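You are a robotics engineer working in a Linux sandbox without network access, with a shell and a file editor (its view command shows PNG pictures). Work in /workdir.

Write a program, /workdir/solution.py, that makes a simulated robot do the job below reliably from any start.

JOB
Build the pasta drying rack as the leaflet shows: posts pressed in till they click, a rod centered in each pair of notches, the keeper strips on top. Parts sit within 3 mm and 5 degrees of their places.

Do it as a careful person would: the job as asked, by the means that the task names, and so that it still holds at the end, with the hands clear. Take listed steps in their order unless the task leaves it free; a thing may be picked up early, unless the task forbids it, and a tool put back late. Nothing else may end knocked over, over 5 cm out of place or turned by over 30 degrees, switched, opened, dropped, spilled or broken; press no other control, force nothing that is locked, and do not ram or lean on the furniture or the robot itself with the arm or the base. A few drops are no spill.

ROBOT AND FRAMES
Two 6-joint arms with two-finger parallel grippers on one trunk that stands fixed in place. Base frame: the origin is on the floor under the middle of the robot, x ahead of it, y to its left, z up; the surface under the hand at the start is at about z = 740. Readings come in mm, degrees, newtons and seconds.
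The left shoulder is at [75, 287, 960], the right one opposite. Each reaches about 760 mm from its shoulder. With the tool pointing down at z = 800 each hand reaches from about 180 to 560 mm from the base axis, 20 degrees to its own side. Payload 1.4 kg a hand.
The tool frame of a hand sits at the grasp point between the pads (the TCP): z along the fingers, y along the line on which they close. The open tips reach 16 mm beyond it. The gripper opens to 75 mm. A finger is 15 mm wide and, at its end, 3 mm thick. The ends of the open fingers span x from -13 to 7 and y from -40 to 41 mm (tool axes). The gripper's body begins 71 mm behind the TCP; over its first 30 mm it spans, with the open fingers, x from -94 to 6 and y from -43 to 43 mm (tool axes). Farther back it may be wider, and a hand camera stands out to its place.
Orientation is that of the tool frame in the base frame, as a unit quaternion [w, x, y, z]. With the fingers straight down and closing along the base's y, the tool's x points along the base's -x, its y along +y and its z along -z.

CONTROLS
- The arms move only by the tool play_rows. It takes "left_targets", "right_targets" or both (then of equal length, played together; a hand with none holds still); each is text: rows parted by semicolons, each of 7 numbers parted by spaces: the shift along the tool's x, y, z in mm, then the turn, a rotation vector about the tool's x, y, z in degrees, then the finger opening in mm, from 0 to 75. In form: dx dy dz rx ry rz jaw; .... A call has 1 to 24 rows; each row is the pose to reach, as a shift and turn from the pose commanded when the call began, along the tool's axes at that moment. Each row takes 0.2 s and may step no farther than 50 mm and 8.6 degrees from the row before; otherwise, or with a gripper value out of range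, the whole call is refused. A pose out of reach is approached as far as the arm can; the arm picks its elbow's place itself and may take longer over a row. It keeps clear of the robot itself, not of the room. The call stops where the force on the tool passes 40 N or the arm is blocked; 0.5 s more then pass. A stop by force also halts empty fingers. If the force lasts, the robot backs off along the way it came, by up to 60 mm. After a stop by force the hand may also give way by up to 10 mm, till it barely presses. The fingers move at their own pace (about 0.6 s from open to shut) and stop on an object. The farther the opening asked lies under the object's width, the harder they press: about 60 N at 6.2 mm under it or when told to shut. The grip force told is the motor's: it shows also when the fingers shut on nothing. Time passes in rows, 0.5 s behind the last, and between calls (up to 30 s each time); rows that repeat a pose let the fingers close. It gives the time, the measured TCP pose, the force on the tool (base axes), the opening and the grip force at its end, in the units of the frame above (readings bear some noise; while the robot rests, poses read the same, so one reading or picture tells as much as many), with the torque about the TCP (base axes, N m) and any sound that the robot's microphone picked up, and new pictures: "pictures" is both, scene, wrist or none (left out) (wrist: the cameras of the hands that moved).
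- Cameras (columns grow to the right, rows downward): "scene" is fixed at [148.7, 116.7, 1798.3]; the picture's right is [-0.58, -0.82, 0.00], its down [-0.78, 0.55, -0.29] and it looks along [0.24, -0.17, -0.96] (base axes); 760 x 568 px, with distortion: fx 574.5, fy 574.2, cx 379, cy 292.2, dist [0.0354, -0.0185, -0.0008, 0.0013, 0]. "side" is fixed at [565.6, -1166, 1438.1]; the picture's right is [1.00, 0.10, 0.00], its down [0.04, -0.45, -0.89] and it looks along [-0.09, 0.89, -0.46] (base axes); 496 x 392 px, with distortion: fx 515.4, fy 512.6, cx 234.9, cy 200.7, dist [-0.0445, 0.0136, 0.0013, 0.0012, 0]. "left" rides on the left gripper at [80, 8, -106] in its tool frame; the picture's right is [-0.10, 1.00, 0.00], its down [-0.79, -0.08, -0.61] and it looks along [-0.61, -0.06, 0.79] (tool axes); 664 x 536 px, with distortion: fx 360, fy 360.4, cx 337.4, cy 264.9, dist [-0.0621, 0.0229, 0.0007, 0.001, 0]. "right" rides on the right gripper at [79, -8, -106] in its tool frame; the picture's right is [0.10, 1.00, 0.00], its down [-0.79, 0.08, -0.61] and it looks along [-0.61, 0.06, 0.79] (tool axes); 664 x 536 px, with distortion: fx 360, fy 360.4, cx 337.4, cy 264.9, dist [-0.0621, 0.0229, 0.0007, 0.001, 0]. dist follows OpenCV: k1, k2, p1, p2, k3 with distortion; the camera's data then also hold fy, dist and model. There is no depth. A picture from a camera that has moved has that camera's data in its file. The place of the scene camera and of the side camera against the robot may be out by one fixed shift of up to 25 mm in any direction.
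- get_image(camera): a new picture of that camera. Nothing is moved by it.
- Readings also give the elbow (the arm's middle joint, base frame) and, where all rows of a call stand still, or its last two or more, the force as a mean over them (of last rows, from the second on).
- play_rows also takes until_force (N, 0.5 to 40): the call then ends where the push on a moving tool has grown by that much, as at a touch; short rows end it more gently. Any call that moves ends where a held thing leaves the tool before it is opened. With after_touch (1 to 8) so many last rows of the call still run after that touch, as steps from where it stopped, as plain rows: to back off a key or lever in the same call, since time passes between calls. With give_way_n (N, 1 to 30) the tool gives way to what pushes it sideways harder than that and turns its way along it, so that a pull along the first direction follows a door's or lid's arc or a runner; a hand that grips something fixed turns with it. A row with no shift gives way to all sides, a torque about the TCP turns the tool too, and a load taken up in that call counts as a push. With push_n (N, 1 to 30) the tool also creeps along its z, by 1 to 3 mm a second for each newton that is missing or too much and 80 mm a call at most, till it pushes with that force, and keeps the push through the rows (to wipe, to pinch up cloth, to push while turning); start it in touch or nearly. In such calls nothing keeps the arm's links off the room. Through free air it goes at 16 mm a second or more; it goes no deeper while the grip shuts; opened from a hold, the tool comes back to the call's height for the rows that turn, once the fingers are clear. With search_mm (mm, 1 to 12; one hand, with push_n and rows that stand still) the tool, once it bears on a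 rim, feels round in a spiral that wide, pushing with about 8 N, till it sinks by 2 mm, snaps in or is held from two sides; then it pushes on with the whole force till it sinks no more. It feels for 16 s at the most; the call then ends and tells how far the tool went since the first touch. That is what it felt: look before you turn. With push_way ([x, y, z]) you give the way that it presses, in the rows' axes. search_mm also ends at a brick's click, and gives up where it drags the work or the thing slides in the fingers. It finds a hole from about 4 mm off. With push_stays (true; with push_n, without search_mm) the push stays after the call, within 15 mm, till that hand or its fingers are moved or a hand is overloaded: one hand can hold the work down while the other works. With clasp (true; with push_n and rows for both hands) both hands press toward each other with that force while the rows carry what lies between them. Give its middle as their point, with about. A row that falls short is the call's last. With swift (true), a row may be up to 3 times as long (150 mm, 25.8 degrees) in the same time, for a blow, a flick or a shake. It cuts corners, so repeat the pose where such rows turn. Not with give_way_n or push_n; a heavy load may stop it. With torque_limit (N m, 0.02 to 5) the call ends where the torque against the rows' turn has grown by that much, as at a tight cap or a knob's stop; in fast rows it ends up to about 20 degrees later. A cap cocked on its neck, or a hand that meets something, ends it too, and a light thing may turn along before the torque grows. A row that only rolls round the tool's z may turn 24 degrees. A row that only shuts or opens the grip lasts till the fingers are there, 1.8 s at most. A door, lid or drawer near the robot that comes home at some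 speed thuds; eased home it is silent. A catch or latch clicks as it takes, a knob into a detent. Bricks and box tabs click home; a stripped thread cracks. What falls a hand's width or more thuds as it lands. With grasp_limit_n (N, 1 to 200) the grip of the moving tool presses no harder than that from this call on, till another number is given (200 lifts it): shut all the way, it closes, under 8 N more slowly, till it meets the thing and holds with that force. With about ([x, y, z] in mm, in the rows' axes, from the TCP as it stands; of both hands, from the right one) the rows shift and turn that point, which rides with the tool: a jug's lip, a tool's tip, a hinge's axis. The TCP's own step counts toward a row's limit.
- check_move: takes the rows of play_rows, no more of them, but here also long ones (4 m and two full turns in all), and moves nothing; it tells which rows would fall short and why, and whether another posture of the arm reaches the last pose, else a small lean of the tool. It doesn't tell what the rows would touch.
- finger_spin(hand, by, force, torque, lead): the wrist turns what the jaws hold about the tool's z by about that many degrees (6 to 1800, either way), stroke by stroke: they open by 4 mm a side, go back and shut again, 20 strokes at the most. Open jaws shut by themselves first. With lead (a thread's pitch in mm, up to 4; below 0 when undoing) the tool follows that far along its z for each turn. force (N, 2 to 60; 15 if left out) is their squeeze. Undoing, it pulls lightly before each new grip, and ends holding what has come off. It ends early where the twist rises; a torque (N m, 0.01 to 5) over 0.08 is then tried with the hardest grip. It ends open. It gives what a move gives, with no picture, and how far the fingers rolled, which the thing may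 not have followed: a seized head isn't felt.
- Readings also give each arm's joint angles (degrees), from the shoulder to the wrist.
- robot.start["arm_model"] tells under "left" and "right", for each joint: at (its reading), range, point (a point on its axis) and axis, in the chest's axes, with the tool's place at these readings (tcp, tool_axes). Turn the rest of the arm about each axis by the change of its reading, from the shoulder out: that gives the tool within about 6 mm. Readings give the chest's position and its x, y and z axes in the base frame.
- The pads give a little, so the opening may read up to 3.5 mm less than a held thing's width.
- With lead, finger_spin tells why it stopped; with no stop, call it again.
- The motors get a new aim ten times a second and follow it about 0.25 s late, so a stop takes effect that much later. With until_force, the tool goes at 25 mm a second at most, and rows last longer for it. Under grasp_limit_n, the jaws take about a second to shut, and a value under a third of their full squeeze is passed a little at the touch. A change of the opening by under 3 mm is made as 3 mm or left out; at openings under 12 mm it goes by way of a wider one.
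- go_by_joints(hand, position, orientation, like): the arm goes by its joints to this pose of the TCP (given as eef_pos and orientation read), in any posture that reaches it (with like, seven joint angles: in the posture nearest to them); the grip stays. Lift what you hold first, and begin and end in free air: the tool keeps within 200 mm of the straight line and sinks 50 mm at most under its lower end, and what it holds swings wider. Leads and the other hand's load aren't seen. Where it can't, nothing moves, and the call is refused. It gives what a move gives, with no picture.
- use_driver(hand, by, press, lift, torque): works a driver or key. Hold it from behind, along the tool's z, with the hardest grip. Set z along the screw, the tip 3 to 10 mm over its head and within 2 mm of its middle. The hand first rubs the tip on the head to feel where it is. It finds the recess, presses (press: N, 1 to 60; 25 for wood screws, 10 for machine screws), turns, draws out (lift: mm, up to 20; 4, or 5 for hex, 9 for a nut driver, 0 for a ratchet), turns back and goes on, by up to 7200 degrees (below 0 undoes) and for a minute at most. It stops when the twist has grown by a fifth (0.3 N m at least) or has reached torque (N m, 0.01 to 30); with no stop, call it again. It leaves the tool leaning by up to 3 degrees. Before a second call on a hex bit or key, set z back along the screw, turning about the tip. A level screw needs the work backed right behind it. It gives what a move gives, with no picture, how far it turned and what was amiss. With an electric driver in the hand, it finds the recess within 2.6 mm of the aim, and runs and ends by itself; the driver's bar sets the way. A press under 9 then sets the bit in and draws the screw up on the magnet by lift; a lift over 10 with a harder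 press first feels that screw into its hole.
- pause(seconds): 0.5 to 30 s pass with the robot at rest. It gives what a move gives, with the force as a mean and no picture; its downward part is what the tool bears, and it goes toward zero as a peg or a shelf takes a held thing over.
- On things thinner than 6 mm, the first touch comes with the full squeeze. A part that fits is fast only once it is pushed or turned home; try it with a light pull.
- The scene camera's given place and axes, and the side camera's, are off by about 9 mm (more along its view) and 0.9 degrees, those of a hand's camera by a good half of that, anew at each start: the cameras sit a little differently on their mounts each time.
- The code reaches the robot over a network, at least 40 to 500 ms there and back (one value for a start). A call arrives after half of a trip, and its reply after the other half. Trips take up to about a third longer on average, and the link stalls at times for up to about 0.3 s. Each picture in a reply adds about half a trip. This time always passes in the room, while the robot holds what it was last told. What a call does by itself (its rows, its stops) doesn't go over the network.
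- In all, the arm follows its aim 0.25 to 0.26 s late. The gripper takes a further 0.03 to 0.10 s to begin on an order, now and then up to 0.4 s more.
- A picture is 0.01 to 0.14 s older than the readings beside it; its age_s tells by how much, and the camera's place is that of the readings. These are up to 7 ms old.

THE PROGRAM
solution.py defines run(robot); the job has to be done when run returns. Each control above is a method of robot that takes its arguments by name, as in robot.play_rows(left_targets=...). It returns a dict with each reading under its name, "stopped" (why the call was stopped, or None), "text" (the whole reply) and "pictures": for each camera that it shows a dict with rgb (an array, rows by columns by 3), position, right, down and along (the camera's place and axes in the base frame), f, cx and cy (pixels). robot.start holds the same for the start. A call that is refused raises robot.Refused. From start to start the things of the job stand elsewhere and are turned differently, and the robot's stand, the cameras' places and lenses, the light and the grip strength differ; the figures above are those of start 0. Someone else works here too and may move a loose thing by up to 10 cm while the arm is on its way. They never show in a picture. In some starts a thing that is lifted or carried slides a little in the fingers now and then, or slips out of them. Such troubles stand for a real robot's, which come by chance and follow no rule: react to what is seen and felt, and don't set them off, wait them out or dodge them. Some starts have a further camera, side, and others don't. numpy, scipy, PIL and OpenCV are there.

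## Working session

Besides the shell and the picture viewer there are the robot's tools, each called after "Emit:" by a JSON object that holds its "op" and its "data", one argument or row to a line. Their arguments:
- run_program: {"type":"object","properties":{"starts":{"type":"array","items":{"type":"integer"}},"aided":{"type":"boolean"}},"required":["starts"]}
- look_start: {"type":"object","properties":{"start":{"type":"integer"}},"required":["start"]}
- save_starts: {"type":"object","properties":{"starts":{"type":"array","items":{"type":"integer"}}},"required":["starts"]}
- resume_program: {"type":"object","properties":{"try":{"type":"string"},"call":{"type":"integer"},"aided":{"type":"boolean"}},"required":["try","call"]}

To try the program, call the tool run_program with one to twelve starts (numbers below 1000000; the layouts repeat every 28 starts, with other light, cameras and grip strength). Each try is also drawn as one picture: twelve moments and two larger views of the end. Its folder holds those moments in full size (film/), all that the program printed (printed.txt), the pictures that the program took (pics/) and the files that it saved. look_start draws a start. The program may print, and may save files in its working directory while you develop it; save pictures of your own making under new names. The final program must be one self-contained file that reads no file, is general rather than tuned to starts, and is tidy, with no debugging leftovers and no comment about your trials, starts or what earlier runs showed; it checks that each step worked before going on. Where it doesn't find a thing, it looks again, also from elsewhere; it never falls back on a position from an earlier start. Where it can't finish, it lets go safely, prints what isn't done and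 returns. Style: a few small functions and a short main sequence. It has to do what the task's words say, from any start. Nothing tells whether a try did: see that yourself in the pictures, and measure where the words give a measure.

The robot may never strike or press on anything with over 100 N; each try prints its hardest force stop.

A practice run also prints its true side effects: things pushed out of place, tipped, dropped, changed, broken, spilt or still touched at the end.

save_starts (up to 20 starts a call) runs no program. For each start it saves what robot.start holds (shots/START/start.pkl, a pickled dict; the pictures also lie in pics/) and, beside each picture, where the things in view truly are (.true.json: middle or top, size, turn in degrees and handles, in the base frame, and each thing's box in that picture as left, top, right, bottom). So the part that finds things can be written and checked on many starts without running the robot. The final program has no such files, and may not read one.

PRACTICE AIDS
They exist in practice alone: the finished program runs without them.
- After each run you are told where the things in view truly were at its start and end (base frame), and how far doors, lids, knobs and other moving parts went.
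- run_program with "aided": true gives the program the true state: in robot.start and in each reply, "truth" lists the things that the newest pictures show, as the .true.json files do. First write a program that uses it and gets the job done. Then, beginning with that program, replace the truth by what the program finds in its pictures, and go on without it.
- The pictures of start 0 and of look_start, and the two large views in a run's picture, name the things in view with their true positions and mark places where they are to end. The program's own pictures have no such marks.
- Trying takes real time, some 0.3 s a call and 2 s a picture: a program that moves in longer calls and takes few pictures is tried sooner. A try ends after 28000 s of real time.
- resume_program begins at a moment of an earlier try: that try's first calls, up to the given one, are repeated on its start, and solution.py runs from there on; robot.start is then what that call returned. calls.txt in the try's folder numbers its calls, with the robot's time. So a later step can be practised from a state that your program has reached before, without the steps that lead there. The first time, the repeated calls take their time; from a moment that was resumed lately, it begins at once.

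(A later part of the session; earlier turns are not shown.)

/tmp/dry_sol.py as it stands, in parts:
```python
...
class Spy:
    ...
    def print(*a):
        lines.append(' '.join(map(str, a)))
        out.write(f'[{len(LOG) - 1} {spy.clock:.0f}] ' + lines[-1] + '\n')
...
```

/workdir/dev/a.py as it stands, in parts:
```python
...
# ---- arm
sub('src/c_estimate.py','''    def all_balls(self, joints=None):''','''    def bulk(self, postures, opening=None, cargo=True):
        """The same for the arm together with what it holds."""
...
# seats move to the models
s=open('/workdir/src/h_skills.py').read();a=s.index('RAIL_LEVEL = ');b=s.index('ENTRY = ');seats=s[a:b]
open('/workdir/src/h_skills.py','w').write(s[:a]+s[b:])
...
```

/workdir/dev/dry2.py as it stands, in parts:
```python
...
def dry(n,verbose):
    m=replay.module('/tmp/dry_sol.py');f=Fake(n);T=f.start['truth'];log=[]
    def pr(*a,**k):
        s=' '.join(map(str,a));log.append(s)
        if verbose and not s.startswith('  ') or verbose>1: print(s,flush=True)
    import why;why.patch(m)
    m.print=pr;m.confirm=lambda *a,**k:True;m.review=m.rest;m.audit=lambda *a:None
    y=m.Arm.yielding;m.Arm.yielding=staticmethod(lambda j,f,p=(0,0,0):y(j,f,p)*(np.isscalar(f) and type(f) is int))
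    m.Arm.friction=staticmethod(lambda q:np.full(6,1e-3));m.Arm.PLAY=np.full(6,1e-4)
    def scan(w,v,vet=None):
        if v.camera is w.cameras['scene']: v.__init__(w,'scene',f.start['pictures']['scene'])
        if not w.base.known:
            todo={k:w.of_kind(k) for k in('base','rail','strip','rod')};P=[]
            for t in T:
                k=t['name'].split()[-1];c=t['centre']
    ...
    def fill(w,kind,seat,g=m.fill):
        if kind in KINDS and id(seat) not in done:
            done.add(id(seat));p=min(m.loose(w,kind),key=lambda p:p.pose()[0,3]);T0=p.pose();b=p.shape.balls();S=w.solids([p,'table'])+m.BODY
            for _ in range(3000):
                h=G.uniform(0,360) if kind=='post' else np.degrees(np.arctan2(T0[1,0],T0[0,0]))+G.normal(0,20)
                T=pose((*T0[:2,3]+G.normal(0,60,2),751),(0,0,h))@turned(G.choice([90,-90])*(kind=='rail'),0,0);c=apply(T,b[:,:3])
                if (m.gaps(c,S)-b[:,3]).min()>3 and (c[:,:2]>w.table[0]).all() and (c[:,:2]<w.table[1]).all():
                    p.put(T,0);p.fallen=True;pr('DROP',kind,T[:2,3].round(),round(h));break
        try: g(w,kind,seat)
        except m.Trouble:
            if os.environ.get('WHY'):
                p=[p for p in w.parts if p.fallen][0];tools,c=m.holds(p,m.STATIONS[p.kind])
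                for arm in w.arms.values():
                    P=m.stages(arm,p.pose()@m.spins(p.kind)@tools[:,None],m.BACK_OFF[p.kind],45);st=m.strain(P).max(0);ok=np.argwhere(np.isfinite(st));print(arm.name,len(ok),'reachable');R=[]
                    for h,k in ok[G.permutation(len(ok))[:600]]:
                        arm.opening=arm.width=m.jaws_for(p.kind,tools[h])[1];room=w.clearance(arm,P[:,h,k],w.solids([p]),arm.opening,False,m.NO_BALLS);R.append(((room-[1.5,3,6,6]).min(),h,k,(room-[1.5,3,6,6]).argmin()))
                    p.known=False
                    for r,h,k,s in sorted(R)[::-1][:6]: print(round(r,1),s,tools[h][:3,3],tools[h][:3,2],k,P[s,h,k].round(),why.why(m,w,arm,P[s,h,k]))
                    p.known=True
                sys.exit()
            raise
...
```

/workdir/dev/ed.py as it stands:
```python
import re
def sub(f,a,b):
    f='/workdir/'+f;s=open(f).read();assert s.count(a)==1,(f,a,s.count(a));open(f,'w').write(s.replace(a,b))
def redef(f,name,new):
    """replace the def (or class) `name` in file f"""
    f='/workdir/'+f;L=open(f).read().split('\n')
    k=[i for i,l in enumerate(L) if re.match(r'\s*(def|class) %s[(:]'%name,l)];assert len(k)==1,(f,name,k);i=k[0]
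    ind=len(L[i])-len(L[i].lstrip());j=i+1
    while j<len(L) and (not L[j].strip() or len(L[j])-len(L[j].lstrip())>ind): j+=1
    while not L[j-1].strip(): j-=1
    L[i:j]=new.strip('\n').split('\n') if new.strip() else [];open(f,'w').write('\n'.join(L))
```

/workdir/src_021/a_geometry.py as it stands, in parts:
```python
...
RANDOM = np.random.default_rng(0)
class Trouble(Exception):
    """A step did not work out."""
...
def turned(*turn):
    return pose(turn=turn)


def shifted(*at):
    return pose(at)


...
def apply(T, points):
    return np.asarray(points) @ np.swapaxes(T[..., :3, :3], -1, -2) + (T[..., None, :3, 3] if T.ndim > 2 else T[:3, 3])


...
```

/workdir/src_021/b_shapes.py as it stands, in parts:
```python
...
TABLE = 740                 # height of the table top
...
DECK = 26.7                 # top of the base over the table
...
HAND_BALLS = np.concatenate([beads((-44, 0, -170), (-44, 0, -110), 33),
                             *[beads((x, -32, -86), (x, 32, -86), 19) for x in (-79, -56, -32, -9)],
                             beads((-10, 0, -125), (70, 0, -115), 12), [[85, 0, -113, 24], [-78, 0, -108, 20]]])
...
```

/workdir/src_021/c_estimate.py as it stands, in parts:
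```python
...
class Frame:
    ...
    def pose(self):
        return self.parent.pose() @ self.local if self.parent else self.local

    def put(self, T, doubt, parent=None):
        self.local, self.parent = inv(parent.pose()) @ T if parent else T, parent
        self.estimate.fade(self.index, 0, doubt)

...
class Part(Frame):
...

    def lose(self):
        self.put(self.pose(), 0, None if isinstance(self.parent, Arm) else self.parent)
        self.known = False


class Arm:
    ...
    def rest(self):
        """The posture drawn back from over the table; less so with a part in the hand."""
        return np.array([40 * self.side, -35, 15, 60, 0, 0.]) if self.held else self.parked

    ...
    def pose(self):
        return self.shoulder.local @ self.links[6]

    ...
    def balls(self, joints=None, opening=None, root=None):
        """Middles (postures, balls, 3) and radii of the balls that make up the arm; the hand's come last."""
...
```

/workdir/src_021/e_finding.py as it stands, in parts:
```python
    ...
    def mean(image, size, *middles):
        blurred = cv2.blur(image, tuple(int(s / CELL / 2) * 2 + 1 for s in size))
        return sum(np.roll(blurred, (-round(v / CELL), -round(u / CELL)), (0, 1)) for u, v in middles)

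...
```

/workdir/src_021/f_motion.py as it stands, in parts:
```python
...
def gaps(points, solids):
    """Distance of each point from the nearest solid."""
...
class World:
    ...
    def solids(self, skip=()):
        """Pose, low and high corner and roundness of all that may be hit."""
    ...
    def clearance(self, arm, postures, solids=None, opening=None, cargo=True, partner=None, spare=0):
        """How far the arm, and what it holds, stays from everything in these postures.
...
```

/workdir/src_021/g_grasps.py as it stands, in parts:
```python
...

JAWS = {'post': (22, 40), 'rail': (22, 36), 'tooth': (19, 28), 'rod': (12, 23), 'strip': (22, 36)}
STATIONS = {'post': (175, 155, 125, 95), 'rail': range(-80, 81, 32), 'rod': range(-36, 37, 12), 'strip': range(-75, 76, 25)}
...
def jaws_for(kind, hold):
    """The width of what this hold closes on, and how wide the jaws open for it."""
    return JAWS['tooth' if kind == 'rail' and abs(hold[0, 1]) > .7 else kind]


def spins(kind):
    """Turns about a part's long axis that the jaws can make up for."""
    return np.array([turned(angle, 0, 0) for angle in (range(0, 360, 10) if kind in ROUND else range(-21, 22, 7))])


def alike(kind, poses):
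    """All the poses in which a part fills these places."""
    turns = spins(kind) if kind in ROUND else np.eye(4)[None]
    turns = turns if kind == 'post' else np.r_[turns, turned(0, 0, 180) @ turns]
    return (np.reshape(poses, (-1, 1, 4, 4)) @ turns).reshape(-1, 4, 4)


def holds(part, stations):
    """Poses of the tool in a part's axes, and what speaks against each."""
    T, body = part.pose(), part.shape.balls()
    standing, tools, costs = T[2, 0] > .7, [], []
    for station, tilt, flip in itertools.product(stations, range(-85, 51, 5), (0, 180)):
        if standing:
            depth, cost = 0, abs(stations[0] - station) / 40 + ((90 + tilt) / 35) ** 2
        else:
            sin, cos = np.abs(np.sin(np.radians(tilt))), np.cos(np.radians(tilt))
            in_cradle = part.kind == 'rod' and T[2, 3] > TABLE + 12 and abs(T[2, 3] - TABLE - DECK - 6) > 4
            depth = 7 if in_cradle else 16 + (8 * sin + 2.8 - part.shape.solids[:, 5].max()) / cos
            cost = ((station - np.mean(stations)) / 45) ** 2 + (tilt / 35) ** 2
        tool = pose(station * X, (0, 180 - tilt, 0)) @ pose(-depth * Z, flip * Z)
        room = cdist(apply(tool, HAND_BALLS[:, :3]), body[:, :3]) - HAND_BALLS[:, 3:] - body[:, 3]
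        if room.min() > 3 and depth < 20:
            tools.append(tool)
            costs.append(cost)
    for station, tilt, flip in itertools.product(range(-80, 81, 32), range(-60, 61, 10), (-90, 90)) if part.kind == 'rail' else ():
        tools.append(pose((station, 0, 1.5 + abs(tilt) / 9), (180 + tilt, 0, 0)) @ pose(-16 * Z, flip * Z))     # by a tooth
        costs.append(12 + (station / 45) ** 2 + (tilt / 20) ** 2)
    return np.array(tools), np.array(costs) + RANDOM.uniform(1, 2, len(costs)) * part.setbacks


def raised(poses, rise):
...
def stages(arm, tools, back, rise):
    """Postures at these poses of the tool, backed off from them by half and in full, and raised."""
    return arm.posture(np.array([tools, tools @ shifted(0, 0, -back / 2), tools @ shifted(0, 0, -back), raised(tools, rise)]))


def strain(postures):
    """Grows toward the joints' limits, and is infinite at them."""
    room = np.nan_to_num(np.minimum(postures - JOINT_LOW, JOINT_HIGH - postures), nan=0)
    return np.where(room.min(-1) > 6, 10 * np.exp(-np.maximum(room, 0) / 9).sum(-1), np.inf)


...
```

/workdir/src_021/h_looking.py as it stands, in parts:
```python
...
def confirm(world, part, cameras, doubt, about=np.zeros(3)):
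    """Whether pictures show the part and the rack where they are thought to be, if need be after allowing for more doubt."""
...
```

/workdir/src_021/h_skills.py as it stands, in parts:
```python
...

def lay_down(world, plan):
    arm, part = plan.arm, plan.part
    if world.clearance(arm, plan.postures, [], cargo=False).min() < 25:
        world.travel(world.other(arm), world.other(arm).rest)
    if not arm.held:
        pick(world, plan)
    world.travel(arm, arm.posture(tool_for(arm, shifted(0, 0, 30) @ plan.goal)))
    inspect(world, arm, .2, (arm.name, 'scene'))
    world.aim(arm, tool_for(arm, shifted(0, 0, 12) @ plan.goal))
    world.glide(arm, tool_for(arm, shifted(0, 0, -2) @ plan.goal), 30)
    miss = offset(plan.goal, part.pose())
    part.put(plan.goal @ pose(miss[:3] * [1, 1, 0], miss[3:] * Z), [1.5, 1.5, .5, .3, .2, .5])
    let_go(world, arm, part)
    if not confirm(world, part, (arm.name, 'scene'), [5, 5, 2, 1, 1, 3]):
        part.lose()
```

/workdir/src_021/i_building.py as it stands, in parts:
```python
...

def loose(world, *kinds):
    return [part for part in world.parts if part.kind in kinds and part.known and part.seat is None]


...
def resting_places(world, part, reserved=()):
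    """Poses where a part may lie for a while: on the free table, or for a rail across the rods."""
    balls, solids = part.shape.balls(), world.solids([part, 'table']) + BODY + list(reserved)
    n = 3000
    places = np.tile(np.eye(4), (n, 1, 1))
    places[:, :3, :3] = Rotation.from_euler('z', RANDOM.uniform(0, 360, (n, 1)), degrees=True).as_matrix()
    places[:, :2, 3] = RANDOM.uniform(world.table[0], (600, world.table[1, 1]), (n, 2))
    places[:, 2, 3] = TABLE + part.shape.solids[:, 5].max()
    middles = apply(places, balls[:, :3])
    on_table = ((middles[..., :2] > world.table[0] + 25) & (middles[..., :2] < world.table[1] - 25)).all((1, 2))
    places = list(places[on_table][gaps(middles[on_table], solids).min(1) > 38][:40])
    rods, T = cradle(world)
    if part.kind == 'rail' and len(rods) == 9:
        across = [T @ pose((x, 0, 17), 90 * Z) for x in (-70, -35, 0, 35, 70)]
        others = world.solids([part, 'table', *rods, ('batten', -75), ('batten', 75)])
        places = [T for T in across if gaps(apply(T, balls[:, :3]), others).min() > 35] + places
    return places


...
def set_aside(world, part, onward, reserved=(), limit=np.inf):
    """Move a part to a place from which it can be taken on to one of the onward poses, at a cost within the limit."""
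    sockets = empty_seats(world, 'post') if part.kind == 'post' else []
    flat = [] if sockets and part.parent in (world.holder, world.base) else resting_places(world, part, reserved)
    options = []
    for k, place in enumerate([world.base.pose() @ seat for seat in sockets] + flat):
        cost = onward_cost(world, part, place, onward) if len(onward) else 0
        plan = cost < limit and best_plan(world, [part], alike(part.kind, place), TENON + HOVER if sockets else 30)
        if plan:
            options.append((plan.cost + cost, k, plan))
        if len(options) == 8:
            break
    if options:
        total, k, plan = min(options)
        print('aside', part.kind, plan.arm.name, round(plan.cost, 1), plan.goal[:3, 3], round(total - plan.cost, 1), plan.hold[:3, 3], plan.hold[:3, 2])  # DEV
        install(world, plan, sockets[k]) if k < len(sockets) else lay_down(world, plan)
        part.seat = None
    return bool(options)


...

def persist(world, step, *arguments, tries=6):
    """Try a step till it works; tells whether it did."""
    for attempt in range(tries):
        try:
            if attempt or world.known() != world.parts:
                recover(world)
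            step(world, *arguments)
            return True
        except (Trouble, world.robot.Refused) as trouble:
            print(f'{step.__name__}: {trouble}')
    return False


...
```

```bash
cd /workdir/dev; export PYTHONPATH=$PYTHONPATH:/workdir/dev OMP_NUM_THREADS=1 OPENBLAS_NUM_THREADS=1; cat > /tmp/e3.py <<'EOF'
from ed import *
sub('src/c_estimate.py',"""    def lose(self):
""","""    def roll(self):
        \"\"\"The quarter turns, in degrees, by which a rail lies off its proper face.\"\"\"
        return 90 * round(np.degrees(np.arctan2(*self.pose()[2, 1:3])) / 90) * (self.kind == 'rail')

    def lose(self):
""")
sub('src/g_grasps.py',"tool = pose(station * X, (0, 180 - tilt, 0)) @ pose(-depth * Z, flip * Z)","tool = turned(-part.roll(), 0, 0) @ pose(station * X, (0, 180 - tilt, 0)) @ pose(-depth * Z, flip * Z)")
sub('src/g_grasps.py',"""    for station, tilt, flip in itertools.product(range(-80, 81, 32), range(-60, 61, 10), (-90, 90)) if part.kind == 'rail' else ():
""","""    for station, tilt, flip in itertools.product(stations, range(-20, 21, 10), (-90, 90)) if part.kind == 'rail' and not part.roll() else ():
""")
sub('src/i_building.py',"""    places = list(places[on_table][gaps(middles[on_table], solids).min(1) > 38][:40])
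""","""    places = list(places[on_table][gaps(middles[on_table], solids).min(1) > 38][:40] @ turned(part.roll(), 0, 0))
""")
sub('src/i_building.py',"across = [T @ pose((x, 0, 17), 90 * Z) for x","across = [T @ pose((x, 0, 17), 90 * Z) @ turned(part.roll(), 0, 0) for x")
EOF
python /tmp/e3.py; ./mk.sh dry; export KINDS=rail; (timeout 550 python dry2.py 0 2 4 6 8 10 > /tmp/d1 & timeout 550 python dry2.py 1 3 5 7 9 11 > /tmp/d2; wait); cat /tmp/d1 /tmp/d2 | cut -c1-330
```

```text
0 Not done: 1 rails to place, 9 rods to place, 2 strips to place cpu 30 sim 552 r1.9 r1.1 r2.1 r1.2 r6.2 | 2 aside ['DROP rail [ 454. -513.] 2', 'DROP rail [464. 527.] -182', 'fill: no way to bring a rail to its place', 'fill: no way to bring a rail to its place', 'fill: no way to bring a rail to its place', 'fill: no way to bri
2 Not done: 1 rails to place, 9 rods to place, 2 strips to place cpu 35 sim 587 l3.2 r1.2 r4.4 r1.0 r5.4 | 3 aside ['DROP rail [514. 308.] 167', 'DROP rail [499. 347.] 177', 'fill: no way to bring a rail to its place', 'fill: no way to bring a rail to its place', 'fill: no way to bring a rail to its place', 'fill: no way to brin
4 Not done: 9 rods to place, 2 strips to place cpu 22 sim 583 r3.5 r1.0 r3.4 r1.2 l3.6 r7.2 | 2 aside ['DROP rail [ 517. -470.] -12', 'Not done: 9 rods to place, 2 strips to place']
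6 Not done: 1 rails to place, 9 rods to place, 2 strips to place cpu 30 sim 568 r3.2 r1.0 r3.6 r1.1 r4.2 | 3 aside ['DROP rail [412. 589.] -166', 'DROP rail [406. 300.] -175', 'fill: no way to bring a rail to its place', 'fill: no way to bring a rail to its place', 'fill: no way to bring a rail to its place', 'fill: no way to br
8 Not done: 9 rods to place, 2 strips to place cpu 23 sim 583 r3.3 r1.0 r2.9 r1.1 l6.3 r9.2 | 2 aside ['DROP rail [431. 564.] -177', 'DROP rail [ 430. -425.] -30', 'Not done: 9 rods to place, 2 strips to place']
10 Not done: 1 rails to place, 9 rods to place, 2 strips to place cpu 32 sim 572 l3.1 r1.1 l3.7 r1.2 r3.0 | 3 aside ['DROP rail [389. 395.] -178', 'fill: no way to bring a rail to its place', 'fill: no way to bring a rail to its place', 'fill: no way to bring a rail to its place', 'fill: no way to bring a rail to its place', 'fi
1 Not done: 9 rods to place, 2 strips to place cpu 34 sim 656 r2.7 r1.0 r3.4 r1.5 r5.3 r7.7 | 4 aside ['DROP rail [406. 578.] -178', 'DROP rail [479.  54.] 87', 'Not done: 9 rods to place, 2 strips to place']
3 Not done: 9 rods to place, 2 strips to place cpu 29 sim 648 r3.7 r1.2 r3.6 r3.1 l6.5 l9.4 | 4 aside ['DROP rail [475. 273.] 181', 'DROP rail [473. 291.] 178', 'Not done: 9 rods to place, 2 strips to place']
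5 Not done: 1 rails to place, 9 rods to place, 2 strips to place cpu 34 sim 551 r1.9 r1.0 r2.4 r1.4 l4.4 | 2 aside ['DROP rail [426. 477.] 175', 'DROP rail [504. 547.] -195', 'fill: no way to bring a rail to its place', 'fill: no way to bring a rail to its place', 'fill: no way to bring a rail to its place', 'fill: no way to bri
7 Not done: 1 rails to place, 9 rods to place, 2 strips to place cpu 34 sim 570 r3.5 r1.2 r4.2 r1.1 r5.2 | 3 aside ['DROP rail [475. 625.] 171', 'DROP rail [565.  95.] 108', 'fill: no way to bring a rail to its place', 'fill: no way to bring a rail to its place', 'fill: no way to bring a rail to its place', 'fill: no way to brin
9 Not done: 1 rails to place, 9 rods to place, 2 strips to place cpu 34 sim 570 r3.9 r1.0 r4.1 r1.0 r4.4 | 3 aside ['DROP rail [451. 328.] 174', 'DROP rail [366. 318.] 178', 'fill: no way to bring a rail to its place', 'fill: no way to bring a rail to its place', 'fill: no way to bring a rail to its place', 'fill: no way to brin
11 Not done: 1 rails to place, 9 rods to place, 2 strips to place cpu 34 sim 573 l4.2 r1.1 r4.5 r1.0 r2.1 | 2 aside ['DROP rail [ 546. -394.] -2', 'DROP rail [658. 313.] -155', 'fill: no way to bring a rail to its place', 'fill: no way to bring a rail to its place', 'fill: no way to bring a rail to its place', 'fill: no way to b
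```

```bash
cd /workdir/dev; export PYTHONPATH=$PYTHONPATH:/workdir/dev OMP_NUM_THREADS=1 OPENBLAS_NUM_THREADS=1; cat > /tmp/e4.py <<'EOF'
from ed import *
redef('src/c_estimate.py','roll','''
    def roll(self):
        """The quarter turns, in degrees, by which a rail lies off its proper face, or did when it was picked up."""
        up = -self.local[2] if isinstance(self.parent, Arm) else self.pose()[2]
        return 90 * round(np.degrees(np.arctan2(up[1], up[2])) / 90) * (self.kind == 'rail')
''')
sub('src/g_grasps.py',"JAWS = {'post': (22, 40), 'rail': (22, 36), 'tooth': (19, 28), 'rod': (12, 23), 'strip': (22, 36)}",
"JAWS = {'post': (22, 40), 'rail': (22, 36), 'tooth': (19, 28), 'rolled': (22, 31), 'rod': (12, 23), 'strip': (22, 36)}")
sub('src/g_grasps.py',"return JAWS['tooth' if kind == 'rail' and abs(hold[0, 1]) > .7 else kind]",
"return JAWS[kind if kind != 'rail' else 'tooth' if abs(hold[0, 1]) > .7 else 'rolled' if hold[2, 2] > -.2 else 'rail']")
redef('src/g_grasps.py','holds','''
def holds(part, stations):
    """Poses of the tool in a part's axes, and what speaks against each. A rail on the wrong face is taken by the very tips."""
    T, body, roll = part.pose(), part.shape.balls(), part.roll()
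    standing, tools, costs = T[2, 0] > .7, [], []
    for station, tilt, flip in itertools.product(stations, range(-85, 51, 5), (0, 180)):
        if standing:
            depth, cost = 0, abs(stations[0] - station) / 40 + ((90 + tilt) / 35) ** 2
        else:
            sin, cos = np.abs(np.sin(np.radians(tilt))), np.cos(np.radians(tilt))
            in_cradle = part.kind == 'rod' and T[2, 3] > TABLE + 12 and abs(T[2, 3] - TABLE - DECK - 6) > 4
            depth = 7 if in_cradle else 16 + (8 * sin + (11 if roll else 2.8) - part.shape.solids[:, 5].max()) / cos
            cost = ((station - np.mean(stations)) / 45) ** 2 + (tilt / 35) ** 2 + 20 * bool(roll)
        tool = turned(-roll, 0, 0) @ pose(station * X, (0, 180 - tilt, 0)) @ pose(-depth * Z, flip * Z)
        room = cdist(apply(tool, HAND_BALLS[:, :3]), body[:, :3]) - HAND_BALLS[:, 3:] - body[:, 3]
        if room.min() > 3 and depth < 20 + 4 * bool(roll):
            tools.append(tool)
            costs.append(cost)
    for station, tilt, flip in itertools.product(stations, range(-20, 21, 10), (-90, 90)) if part.kind == 'rail' and not roll else ():
        tools.append(pose((station, 0, 1.5 + abs(tilt) / 9), (180 + tilt, 0, 0)) @ pose(-16 * Z, flip * Z))     # by a tooth
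        costs.append(12 + (station / 45) ** 2 + (tilt / 20) ** 2)
    return np.array(tools), np.array(costs) + RANDOM.uniform(1, 2, len(costs)) * part.setbacks
''')
sub('src/i_building.py',"""[:40] @ turned(part.roll(), 0, 0))
""","""[:40])
    if part.roll():
        return [shifted(0, 0, 6.5) @ T @ turned(part.roll() - np.sign(part.roll()) * TIPPING, 0, 0) for T in places]
""")
sub('src/i_building.py',"90 * Z) @ turned(part.roll(), 0, 0) for x","90 * Z) for x")
sub('src/i_building.py','''"""Poses where a part may lie for a while: on the free table, or for a rail across the rods."""''',
'''"""Poses where a part may lie for a while: on the free table, or for a rail across the rods.

    A rail on the wrong face is set on an edge, so that it tips over toward the right one.
    """''')
sub('src/i_building.py',"""def loose(world, *kinds):""","""TIPPING = 56        # turned by this much, a square bar falls onto its next face


def loose(world, *kinds):""")
sub('src/i_building.py',"if len(onward) else 0","if len(onward) and not part.roll() else 0")
sub('src/h_skills.py',"""    if not confirm(world, part, (arm.name, 'scene'), [5, 5, 2, 1, 1, 3]):
        part.lose()""","""    if tipped or not confirm(world, part, (arm.name, 'scene'), [5, 5, 2, 1, 1, 3]):
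        part.lose()
        raise Trouble(f'a {part.kind} has moved on being put down')""")
sub('src/h_skills.py',"""def lay_down(world, plan):
    arm, part = plan.arm, plan.part
""","""def lay_down(world, plan):
    arm, part, tipped = plan.arm, plan.part, plan.part.roll()
""")
sub('src/i_building.py',"*arguments, tries=6)","*arguments, tries=8)")
sub('dev/dry2.py',"m.review=m.rest;","m.review=refind;")
sub('dev/dry2.py',"    import why;","""    def refind(w):
        m.rest(w)
        for p in w.parts:
            if not p.known:
                T=p.pose();p.put(pose((*T[:2,3],751),(0,0,np.degrees(np.arctan2(T[1,0],T[0,0]))))@turned(p.roll(),0,0),0);p.known=True
    import why;""")
sub('dev/dry2.py',"G.choice([90,-90])","G.choice([90,-90,90,-90,180])")
EOF
python /tmp/e4.py; ./mk.sh dry; export KINDS=rail; (timeout 570 python dry2.py 0 2 4 6 8 10 > /tmp/d1 & timeout 570 python dry2.py 1 3 5 7 9 11 > /tmp/d2; wait); cat /tmp/d1 /tmp/d2 | sed 's/a rail has moved on being put down/TIP/g; s/to place//g' | cut -c1-330
```

```text
0 Not done: 1 rails , 9 rods , 2 strips  cpu 28 sim 591 r1.9 r1.1 r2.1 r1.2 r3.2 | 3 aside ['DROP rail [ 454. -513.] 2', 'fill: TIP', 'DROP rail [464. 527.] -182', 'fill: no way to bring a rail to its place', 'fill: no way to bring a rail to its place', 'fill: no way to bring a rail to its place', 'fill: no way to bring a rail t
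2 Not done: 9 rods , 2 strips  cpu 23 sim 676 l3.2 r1.2 r4.4 r1.0 l5.3 r2.1 | 4 aside ['DROP rail [514. 308.] 167', 'fill: TIP', 'DROP rail [ 499. -403.] -6', 'fill: TIP', 'Not done: 9 rods , 2 strips ']
4 Not done: 1 rails , 9 rods , 2 strips  cpu 30 sim 537 r3.5 r1.0 r3.4 r1.2 l3.6 | 2 aside ['DROP rail [ 517. -470.] -12', 'fill: no way to bring a rail to its place', 'fill: no way to bring a rail to its place', 'fill: no way to bring a rail to its place', 'fill: no way to bring a rail to its place', 'fill: no way to bring a ra
6 Not done: 9 rods , 2 strips  cpu 21 sim 662 r3.2 r1.0 r3.6 r1.1 l4.2 r2.5 | 4 aside ['DROP rail [412. 589.] -166', 'fill: TIP', 'DROP rail [ 417. -456.] -20', 'fill: TIP', 'Not done: 9 rods , 2 strips ']
8 Not done: 9 rods , 2 strips  cpu 22 sim 654 r3.3 r1.0 r2.9 r1.1 l3.3 r2.6 | 4 aside ['DROP rail [431. 564.] -177', 'fill: TIP', 'DROP rail [ 430. -425.] -30', 'fill: TIP', 'Not done: 9 rods , 2 strips ']
10 Not done: 9 rods , 2 strips  cpu 42 sim 699 l3.1 r1.1 l3.7 r1.2 r6.4 r3.1 | 5 aside ['DROP rail [389. 395.] -178', 'fill: TIP', 'DROP rail [578. 397.] -111', 'fill: no way to bring a rail to its place', 'fill: TIP', 'Not done: 9 rods , 2 strips ']
1 Not done: 9 rods , 2 strips  cpu 30 sim 679 r2.7 r1.0 r3.4 r1.5 r5.3 l7.6 | 4 aside ['DROP rail [406. 578.] -178', 'fill: TIP', 'DROP rail [538. -15.] 114', 'fill: TIP', 'Not done: 9 rods , 2 strips ']
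3 Not done: 9 rods , 2 strips  cpu 25 sim 697 r3.7 r1.2 r3.6 r3.1 l6.5 l2.8 | 4 aside ['DROP rail [475. 273.] 181', 'fill: TIP', 'DROP rail [607. 119.] -96', 'fill: TIP', 'Not done: 9 rods , 2 strips ']
5 Not done: 9 rods , 2 strips  cpu 25 sim 679 r1.9 r1.0 r2.4 r1.4 l3.1 l2.4 | 4 aside ['DROP rail [426. 477.] 175', 'fill: TIP', 'DROP rail [598.  26.] 81', 'fill: TIP', 'Not done: 9 rods , 2 strips ']
7 Not done: 9 rods , 2 strips  cpu 24 sim 676 r3.5 r1.2 r4.2 r1.1 r5.2 l5.7 | 4 aside ['DROP rail [475. 625.] 171', 'fill: TIP', 'DROP rail [638. 123.] -94', 'fill: TIP', 'Not done: 9 rods , 2 strips ']
9 Not done: 1 rails , 9 rods , 2 strips  cpu 27 sim 593 r3.9 r1.0 r4.1 r1.0 r4.4 | 3 aside ['DROP rail [451. 328.] 174', 'fill: TIP', 'DROP rail [670. 586.] -187', 'fill: no way to bring a rail to its place', 'fill: no way to bring a rail to its place', 'fill: no way to bring a rail to its place', 'fill: no way to bring a rail t
11 Not done: 1 rails , 9 rods , 2 strips  cpu 31 sim 571 l4.2 r1.1 r4.5 r1.0 r27.0 | 2 aside ['DROP rail [ 546. -394.] -2', 'DROP rail [658. 313.] -155', 'fill: no way to bring a rail to its place', 'fill: no way to bring a rail to its place', 'fill: no way to bring a rail to its place', 'fill: no way to bring a rail to its plac
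```

```bash
cd /workdir/dev; export PYTHONPATH=$PYTHONPATH:/workdir/dev OMP_NUM_THREADS=1 OPENBLAS_NUM_THREADS=1; python - <<'EOF'
from ed import *
sub('dev/dry2.py',"            if os.environ.get('WHY'):\n","""            if os.environ.get('WHY') and any(p.fallen for p in w.parts):
                p=[p for p in w.parts if p.fallen][0];R=m.resting_places(w,p);print('roll',p.roll(),'places',len(R),[(*T[:2,3].round().tolist(),round(np.degrees(np.arctan2(T[1,0],T[0,0])))) for T in R[:12]])
                tools,c=m.holds(p,m.STATIONS[p.kind]);print(len(tools),'holds')
                for arm in w.arms.values(): print(arm.name,'goals reachable',[int(np.isfinite(m.strain(m.stages(arm,m.alike(p.kind,T)@tools[:,None],45,30)).max(0)).sum()) for T in R])
""")
EOF
export KINDS=rail WHY=1; (timeout 570 python dry2.py 0 > /tmp/d1 & timeout 570 python dry2.py 4 > /tmp/d2; wait); cat /tmp/d1 /tmp/d2 | cut -c1-330
```

```text
roll -90 places 21 [(458.0, 519.0, 169), (579.0, -6.0, 109), (517.0, 526.0, -11), (517.0, 11.0, -83), (490.0, 550.0, 5), (401.0, 550.0, 173), (402.0, 527.0, -173), (392.0, 549.0, -1), (526.0, 541.0, 9), (403.0, -536.0, 1), (595.0, 494.0, -15), (576.0, -31.0, 112)]
194 holds
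left goals reachable [0, 0, 69, 96, 57, 0, 16, 75, 45, 0, 55, 0, 85, 13, 0, 45, 49, 54, 51, 77, 70]
right goals reachable [0, 0, 0, 133, 0, 0, 0, 0, 0, 2, 0, 0, 144, 0, 54, 0, 0, 0, 0, 0, 0]
left 374 reachable
11.1 0 [-73.53 -17.77   0.  ] [-0.34  0.94 -0.  ] 3 [ 26.  61. -30.  41.  -9.  26.] table:13(47) left:19(13) own:49(0)
10.7 0 [-75.3  -17.53   0.  ] [-0.26  0.97 -0.  ] 3 [ 25.  68. -43.  52.  -7.  26.] table:12(47) left:19(13) own:49(0)
10.4 2 [-71.66 -17.88   0.  ] [-0.42  0.91 -0.  ] 3 [ 28.  49. -15.  34. -12.  27.] left:16(13) own:49(0) table:54(47)
10.3 0 [-44.98 -17.15   0.  ] [-0.17  0.98 -0.  ] 3 [ 26.  65. -37.  54.  -5.  27.] table:12(47) left:18(13) own:49(0)
10.1 0 [ 94.6 -17.4   0. ] [-0.64  0.77 -0.  ] 2 [ 42.  27.  44. -16. -22.  39.] table:12(83) left:24(13) own:47(0)
10.1 0 [ 62.6 -17.4   0. ] [-0.64  0.77 -0.  ] 2 [ 38.  30.  39. -15. -20.  36.] table:12(83) left:28(13) own:47(0)
right 0 reachable
roll -90 places 31 [(561.0, -448.0, 175), (592.0, 94.0, 92), (572.0, 97.0, 62), (538.0, 120.0, 71), (571.0, 136.0, 107), (565.0, 43.0, 112), (520.0, -471.0, 2), (562.0, 46.0, -70), (564.0, 34.0, -63), (552.0, 121.0, -77), (566.0, 100.0, -81), (596.0, 93.0, -98)]
194 holds
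left goals reachable [0, 0, 0, 0, 0, 0, 0, 68, 55, 120, 126, 169, 0, 154, 0, 0, 188, 0, 179, 0, 0, 0, 161, 184, 114, 172, 0, 0, 0, 183, 0]
right goals reachable [39, 0, 0, 0, 0, 0, 8, 166, 186, 113, 109, 51, 6, 59, 0, 0, 39, 69, 45, 51, 68, 0, 57, 41, 117, 47, 56, 0, 50, 26, 0]
left 0 reachable
right 324 reachable
12.1 0 [-94.6 -17.4   0. ] [ 0.64  0.77 -0.  ] 3 [-25.  27.  44. -21.   9. -10.] table:14(47) right:33(17) holder1:41(45)
12.1 0 [  1.4 -17.4   0. ] [ 0.64  0.77 -0.  ] 3 [-22.  41.  18.  -9.   7.  -8.] table:14(47) right:14(17) own:49(0)
12.1 0 [-30.6 -17.4   0. ] [ 0.64  0.77 -0.  ] 3 [-23.  36.  27. -13.   7.  -9.] table:14(47) right:20(17) holder1:46(45)
12.1 0 [-62.6 -17.4   0. ] [ 0.64  0.77 -0.  ] 3 [-24.  32.  36. -17.   8.  -9.] table:14(47) right:27(17) holder1:44(45)
11.9 0 [-60.39 -17.7    0.  ] [ 0.57  0.82 -0.  ] 3 [-23.  33.  30.  -7.   7. -10.] table:13(47) right:24(17) holder1:48(62)
11.9 0 [-28.39 -17.7    0.  ] [ 0.57  0.82 -0.  ] 3 [-22.  38.  21.  -3.   6.  -9.] table:13(47) right:18(17) own:49(0)
```

```bash
cd /workdir/dev; export PYTHONPATH=$PYTHONPATH:/workdir/dev OMP_NUM_THREADS=1 OPENBLAS_NUM_THREADS=1; python - <<'EOF'
from ed import *
sub('dev/dry2.py',"""for T in R])
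""","""for T in R])
                for arm in w.arms.values():
                    P=m.stages(arm,p.pose()@m.spins(p.kind)@tools[:,None],45,45);okh=np.isfinite(m.strain(P).max(0)).any(1);out=[]
                    for T in R:
                        Q=m.stages(arm,m.alike(p.kind,T)@tools[:,None],45,30)
                        for h,k in np.argwhere(np.isfinite(m.strain(Q).max(0))&okh[:,None])[::3]:
                            room=w.clearance(arm,Q[:,h,k],w.solids([p]),31,False,m.NO_BALLS)-[1.5,3,6,6];out.append((room.min(),room.argmin(),h,Q[room.argmin(),h,k]))
                    print(arm.name,len(out),'both');p.known=False;arm.opening=arm.width=31
                    for r,s,h,q in sorted(out,key=lambda o:-o[0])[:40:5]: print('  goal',round(r,1),s,tools[h][:3,2],q.round(),why.why(m,w,arm,q))
                    p.known=True
                sys.exit()
""")
EOF
export KINDS=rail WHY=1; (timeout 570 python dry2.py 0 > /tmp/d1 & timeout 570 python dry2.py 4 > /tmp/d2; wait); cat /tmp/d1 /tmp/d2 | cut -c1-230
```

```text
roll -90 places 21 [(458.0, 519.0, 169), (579.0, -6.0, 109), (517.0, 526.0, -11), (517.0, 11.0, -83), (490.0, 550.0, 5), (401.0, 550.0, 173), (402.0, 527.0, -173), (392.0, 549.0, -1), (526.0, 541.0, 9), (403.0, -536.0, 1), (595.0,
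194 holds
left goals reachable [0, 0, 69, 96, 57, 0, 16, 75, 45, 0, 55, 0, 85, 13, 0, 45, 49, 54, 51, 77, 70]
right goals reachable [0, 0, 0, 133, 0, 0, 0, 0, 0, 2, 0, 0, 144, 0, 54, 0, 0, 0, 0, 0, 0]
left 11 both
  goal -45.4 2 [-0.64  0.77 -0.  ] [ 47.  81. -54.  45. -63.   4.] left:-39(7) table:23(47) own:30(0)
  goal -46.7 2 [-0.57  0.82 -0.  ] [ 56.  71. -34.  70. -62.  39.] left:-41(6) table:25(47) own:31(0)
  goal -46.7 2 [-0.5   0.87 -0.  ] [ 57.  68. -29.  71. -59.  42.] left:-41(6) table:26(47) own:33(0)
right 0 both
roll -90 places 31 [(561.0, -448.0, 175), (592.0, 94.0, 92), (572.0, 97.0, 62), (538.0, 120.0, 71), (571.0, 136.0, 107), (565.0, 43.0, 112), (520.0, -471.0, 2), (562.0, 46.0, -70), (564.0, 34.0, -63), (552.0, 121.0, -77), (566.0, 
194 holds
left goals reachable [0, 0, 0, 0, 0, 0, 0, 68, 55, 120, 126, 169, 0, 154, 0, 0, 188, 0, 179, 0, 0, 0, 161, 184, 114, 172, 0, 0, 0, 183, 0]
right goals reachable [39, 0, 0, 0, 0, 0, 8, 166, 186, 113, 109, 51, 6, 59, 0, 0, 39, 69, 45, 51, 68, 0, 57, 41, 117, 47, 56, 0, 50, 26, 0]
left 0 both
right 31 both
  goal -16.9 3 [ 0.57  0.82 -0.  ] [ 42.  54.   4. -16. -47. 102.] rail8:-11(13) post3:4(7) other:16(13)
  goal -21.3 2 [ 0.34  0.94 -0.  ] [ 44.  49.  15. -22. -38. 106.] post3:-15(8) rail8:-14(13) post2:11(17)
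  goal -23.4 3 [ 0.64  0.77 -0.  ] [ 36.  54.   7. -21. -47.  98.] post2:-17(10) rail8:-10(9) post3:18(7)
  goal -26.8 3 [ 0.26  0.97 -0.  ] [ 45.  55.   1. -14. -35. 107.] rail8:-21(13) other:-3(13) post3:8(7)
  goal -29.6 3 [-0.17  0.98 -0.  ] [ 48.  65. -17. -13. -20. 110.] post4:-24(45) rail8:-13(13) other:4(13)
  goal -45.0 2 [ 0.64  0.77 -0.  ] [-49.  65. -21.  58.  64. -37.] right:-39(11) table:23(83) own:30(0)
  goal -45.0 2 [ 0.64  0.77 -0.  ] [-42.  69. -30.  56.  65. -28.] right:-39(11) table:23(83) own:30(0)
```

```bash
cd /workdir; ls; wc -l src/*.py; diff -r src src_021 | head -200
```

```text
__pycache__
dev
k0.py
pics
runs
shots
solution.py
src
src_014
src_015
src_017
src_018b
src_019
src_020
src_021
start0
summ.py
  121 src/a_geometry.py
  172 src/b_shapes.py
  236 src/c_estimate.py
  207 src/d_views.py
  194 src/e_finding.py
  229 src/f_motion.py
  127 src/g_grasps.py
  190 src/h_looking.py
  199 src/h_skills.py
  229 src/i_building.py
   26 src/z_main.py
 1930 total
diff -r src/c_estimate.py src_021/c_estimate.py
85,89d84
<     def roll(self):
<         """The quarter turns, in degrees, by which a rail lies off its proper face, or did when it was picked up."""
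<         up = -self.local[2] if isinstance(self.parent, Arm) else self.pose()[2]
<         return 90 * round(np.degrees(np.arctan2(up[1], up[2])) / 90) * (self.kind == 'rail')
< 
diff -r src/g_grasps.py src_021/g_grasps.py
5c5
< JAWS = {'post': (22, 40), 'rail': (22, 36), 'tooth': (19, 28), 'rolled': (22, 31), 'rod': (12, 23), 'strip': (22, 36)}
---
> JAWS = {'post': (22, 40), 'rail': (22, 36), 'tooth': (19, 28), 'rod': (12, 23), 'strip': (22, 36)}
15c15
<     return JAWS[kind if kind != 'rail' else 'tooth' if abs(hold[0, 1]) > .7 else 'rolled' if hold[2, 2] > -.2 else 'rail']
---
>     return JAWS['tooth' if kind == 'rail' and abs(hold[0, 1]) > .7 else kind]
31,32c31,32
<     """Poses of the tool in a part's axes, and what speaks against each. A rail on the wrong face is taken by the very tips."""
<     T, body, roll = part.pose(), part.shape.balls(), part.roll()
---
>     """Poses of the tool in a part's axes, and what speaks against each."""
>     T, body = part.pose(), part.shape.balls()
40,42c40,42
<             depth = 7 if in_cradle else 16 + (8 * sin + (11 if roll else 2.8) - part.shape.solids[:, 5].max()) / cos
<             cost = ((station - np.mean(stations)) / 45) ** 2 + (tilt / 35) ** 2 + 20 * bool(roll)
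<         tool = turned(-roll, 0, 0) @ pose(station * X, (0, 180 - tilt, 0)) @ pose(-depth * Z, flip * Z)
---
>             depth = 7 if in_cradle else 16 + (8 * sin + 2.8 - part.shape.solids[:, 5].max()) / cos
>             cost = ((station - np.mean(stations)) / 45) ** 2 + (tilt / 35) ** 2
>         tool = pose(station * X, (0, 180 - tilt, 0)) @ pose(-depth * Z, flip * Z)
44c44
<         if room.min() > 3 and depth < 20 + 4 * bool(roll):
---
>         if room.min() > 3 and depth < 20:
47c47
<     for station, tilt, flip in itertools.product(stations, range(-20, 21, 10), (-90, 90)) if part.kind == 'rail' and not roll else ():
---
>     for station, tilt, flip in itertools.product(range(-80, 81, 32), range(-60, 61, 10), (-90, 90)) if part.kind == 'rail' else ():
diff -r src/h_skills.py src_021/h_skills.py
185c185
<     arm, part, tipped = plan.arm, plan.part, plan.part.roll()
---
>     arm, part = plan.arm, plan.part
197c197
<     if tipped or not confirm(world, part, (arm.name, 'scene'), [5, 5, 2, 1, 1, 3]):
---
>     if not confirm(world, part, (arm.name, 'scene'), [5, 5, 2, 1, 1, 3]):
199d198
<         raise Trouble(f'a {part.kind} has moved on being put down')
diff -r src/i_building.py src_021/i_building.py
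5,7d4
< TIPPING = 56        # turned by this much, a square bar falls onto its next face
< 
< 
17,20c14
<     """Poses where a part may lie for a while: on the free table, or for a rail across the rods.
< 
<     A rail on the wrong face is set on an edge, so that it tips over toward the right one.
<     """
---
>     """Poses where a part may lie for a while: on the free table, or for a rail across the rods."""
30,31d23
<     if part.roll():
<         return [shifted(0, 0, 6.5) @ T @ turned(part.roll() - np.sign(part.roll()) * TIPPING, 0, 0) for T in places]
55c47
<         cost = onward_cost(world, part, place, onward) if len(onward) and not part.roll() else 0
---
>         cost = onward_cost(world, part, place, onward) if len(onward) else 0
167c159
< def persist(world, step, *arguments, tries=8):
---
> def persist(world, step, *arguments, tries=6):
```

```bash
cd /workdir; cat dev/mk.sh; cat dev/mkd.sh; cat dev/drops.py; cat dev/wrap.py
```

```text
#!/bin/bash
# mk.sh exp.py : experiment build;  mk.sh : dev build of the full program;  mk.sh dry : only /tmp/dry_sol.py
cd /workdir/dev
cat ../src/[a-z]_*.py wrap.py > /tmp/dry_sol.py
if [ "$1" = dry ]; then exit; elif [ -n "$1" ]; then cat ../src/[a-y]_*.py aid.py $1 wrap.py > ../solution.py; else cp /tmp/dry_sol.py ../solution.py; fi
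python -m py_compile ../solution.py && wc -l ../solution.py
#!/bin/bash
# dev build with deliberate drops
cd /workdir/dev; ./mk.sh; cat drops.py >> ../solution.py; python -m py_compile ../solution.py


# ---- DEV: lets go of parts on the way, to practise the recovery
DROP = {}
plain_send = World.send


def send(self, commands, **options):
    if not DROP:
        seed = int(abs(self.robot.start['left_eef_pos'][0]) * 1000 + abs(self.robot.start['right_eef_pos'][1]) * 10)
        g = np.random.default_rng(seed)
        quota = dict(post=2 * (g.random() < POST_SHARE), rail=2, rod=2, strip=1)
        DROP.update(g=g, quota=quota, part=None, left=0, done=[])
    arm = next((a for a in commands if a.held), None)
    if arm and len(commands) == 1:
        if DROP['part'] is not arm.held:
            go = DROP['quota'][arm.held.kind] and arm.held not in DROP['done'] and DROP['g'].random() < .6
            DROP.update(part=arm.held, left=int(DROP['g'].integers(*DROP_ROWS)) if go else 10 ** 6)
        poses = commands[arm]
        if DROP['left'] < len(poses):
            k, part = DROP['left'], arm.held
            DROP['quota'][part.kind] -= 1
            DROP['done'].append(part)
            DROP['left'] = 10 ** 6
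            if k > 2:
                plain_send(self, {arm: poses[:k - 2]})
            rows = poses[max(0, k - 2):k + 1]
            rows = list(rows) + [rows[-1]] * 3
            jaws = [0] * min(k, 2) + [42] * 9
            reply = self.robot.play_rows(**{arm.name + '_targets': ';'.join(' '.join(f'{v:.3f}' for v in (*offset(arm.command, T), j)) for T, j in zip(rows, jaws))})
            arm.command = rows[-1]
            self.take(reply)
            print('DROPPED', part.kind, part.pose()[:3, 3])
            arm.opening = 0
            plain_send(self, {arm: [arm.command]})
            raise Trouble('still in the hand')
        DROP['left'] -= len(poses)
    plain_send(self, commands, **options)


World.send = send
POST_SHARE, DROP_ROWS = .7, (6, 16)


# ---- DEV wrapper
import pickle, time, traceback
np.set_printoptions(precision=2, suppress=True, linewidth=200)
LOG = []


class Spy:
    def __init__(self, robot):
        self.r, self.start, self.Refused, self.clock = robot, robot.start, robot.Refused, 0
        LOG.append(('start', {}, robot.start))

    def __getattr__(self, name):
        def call(**kw):
            try:
                r = getattr(self.r, name)(**kw)
            except self.Refused as e:
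                LOG.append((name, kw, str(e)))
                raise
            k = dict(r)
            k['pictures'] = {n: dict(p, rgb=cv2.imencode('.png', p['rgb'])[1]) for n, p in r.get('pictures', {}).items()}
            LOG.append((name, kw, k))
            self.clock = r.get('clock', self.clock)
            return r
        return call


real_run = run


def run(robot):
    global print
    import builtins
    t, spy, out, lines = time.time(), Spy(robot), open('dev.txt', 'w'), []

    def print(*a):
        lines.append(' '.join(map(str, a)))
        out.write(f'[{len(LOG) - 1} {spy.clock:.0f}] ' + lines[-1] + '\n')
    try:
        real_run(spy)
    except Exception:
        print(traceback.format_exc()[-700:])
    finally:
        out.close()
        pickle.dump(LOG, open('log.pkl', 'wb'))
        builtins.print(lines[-1], '| troubles', sum(':' in l for l in lines[:-1]), 'real', round(time.time() - t), 'cpu', round(time.process_time()))
```

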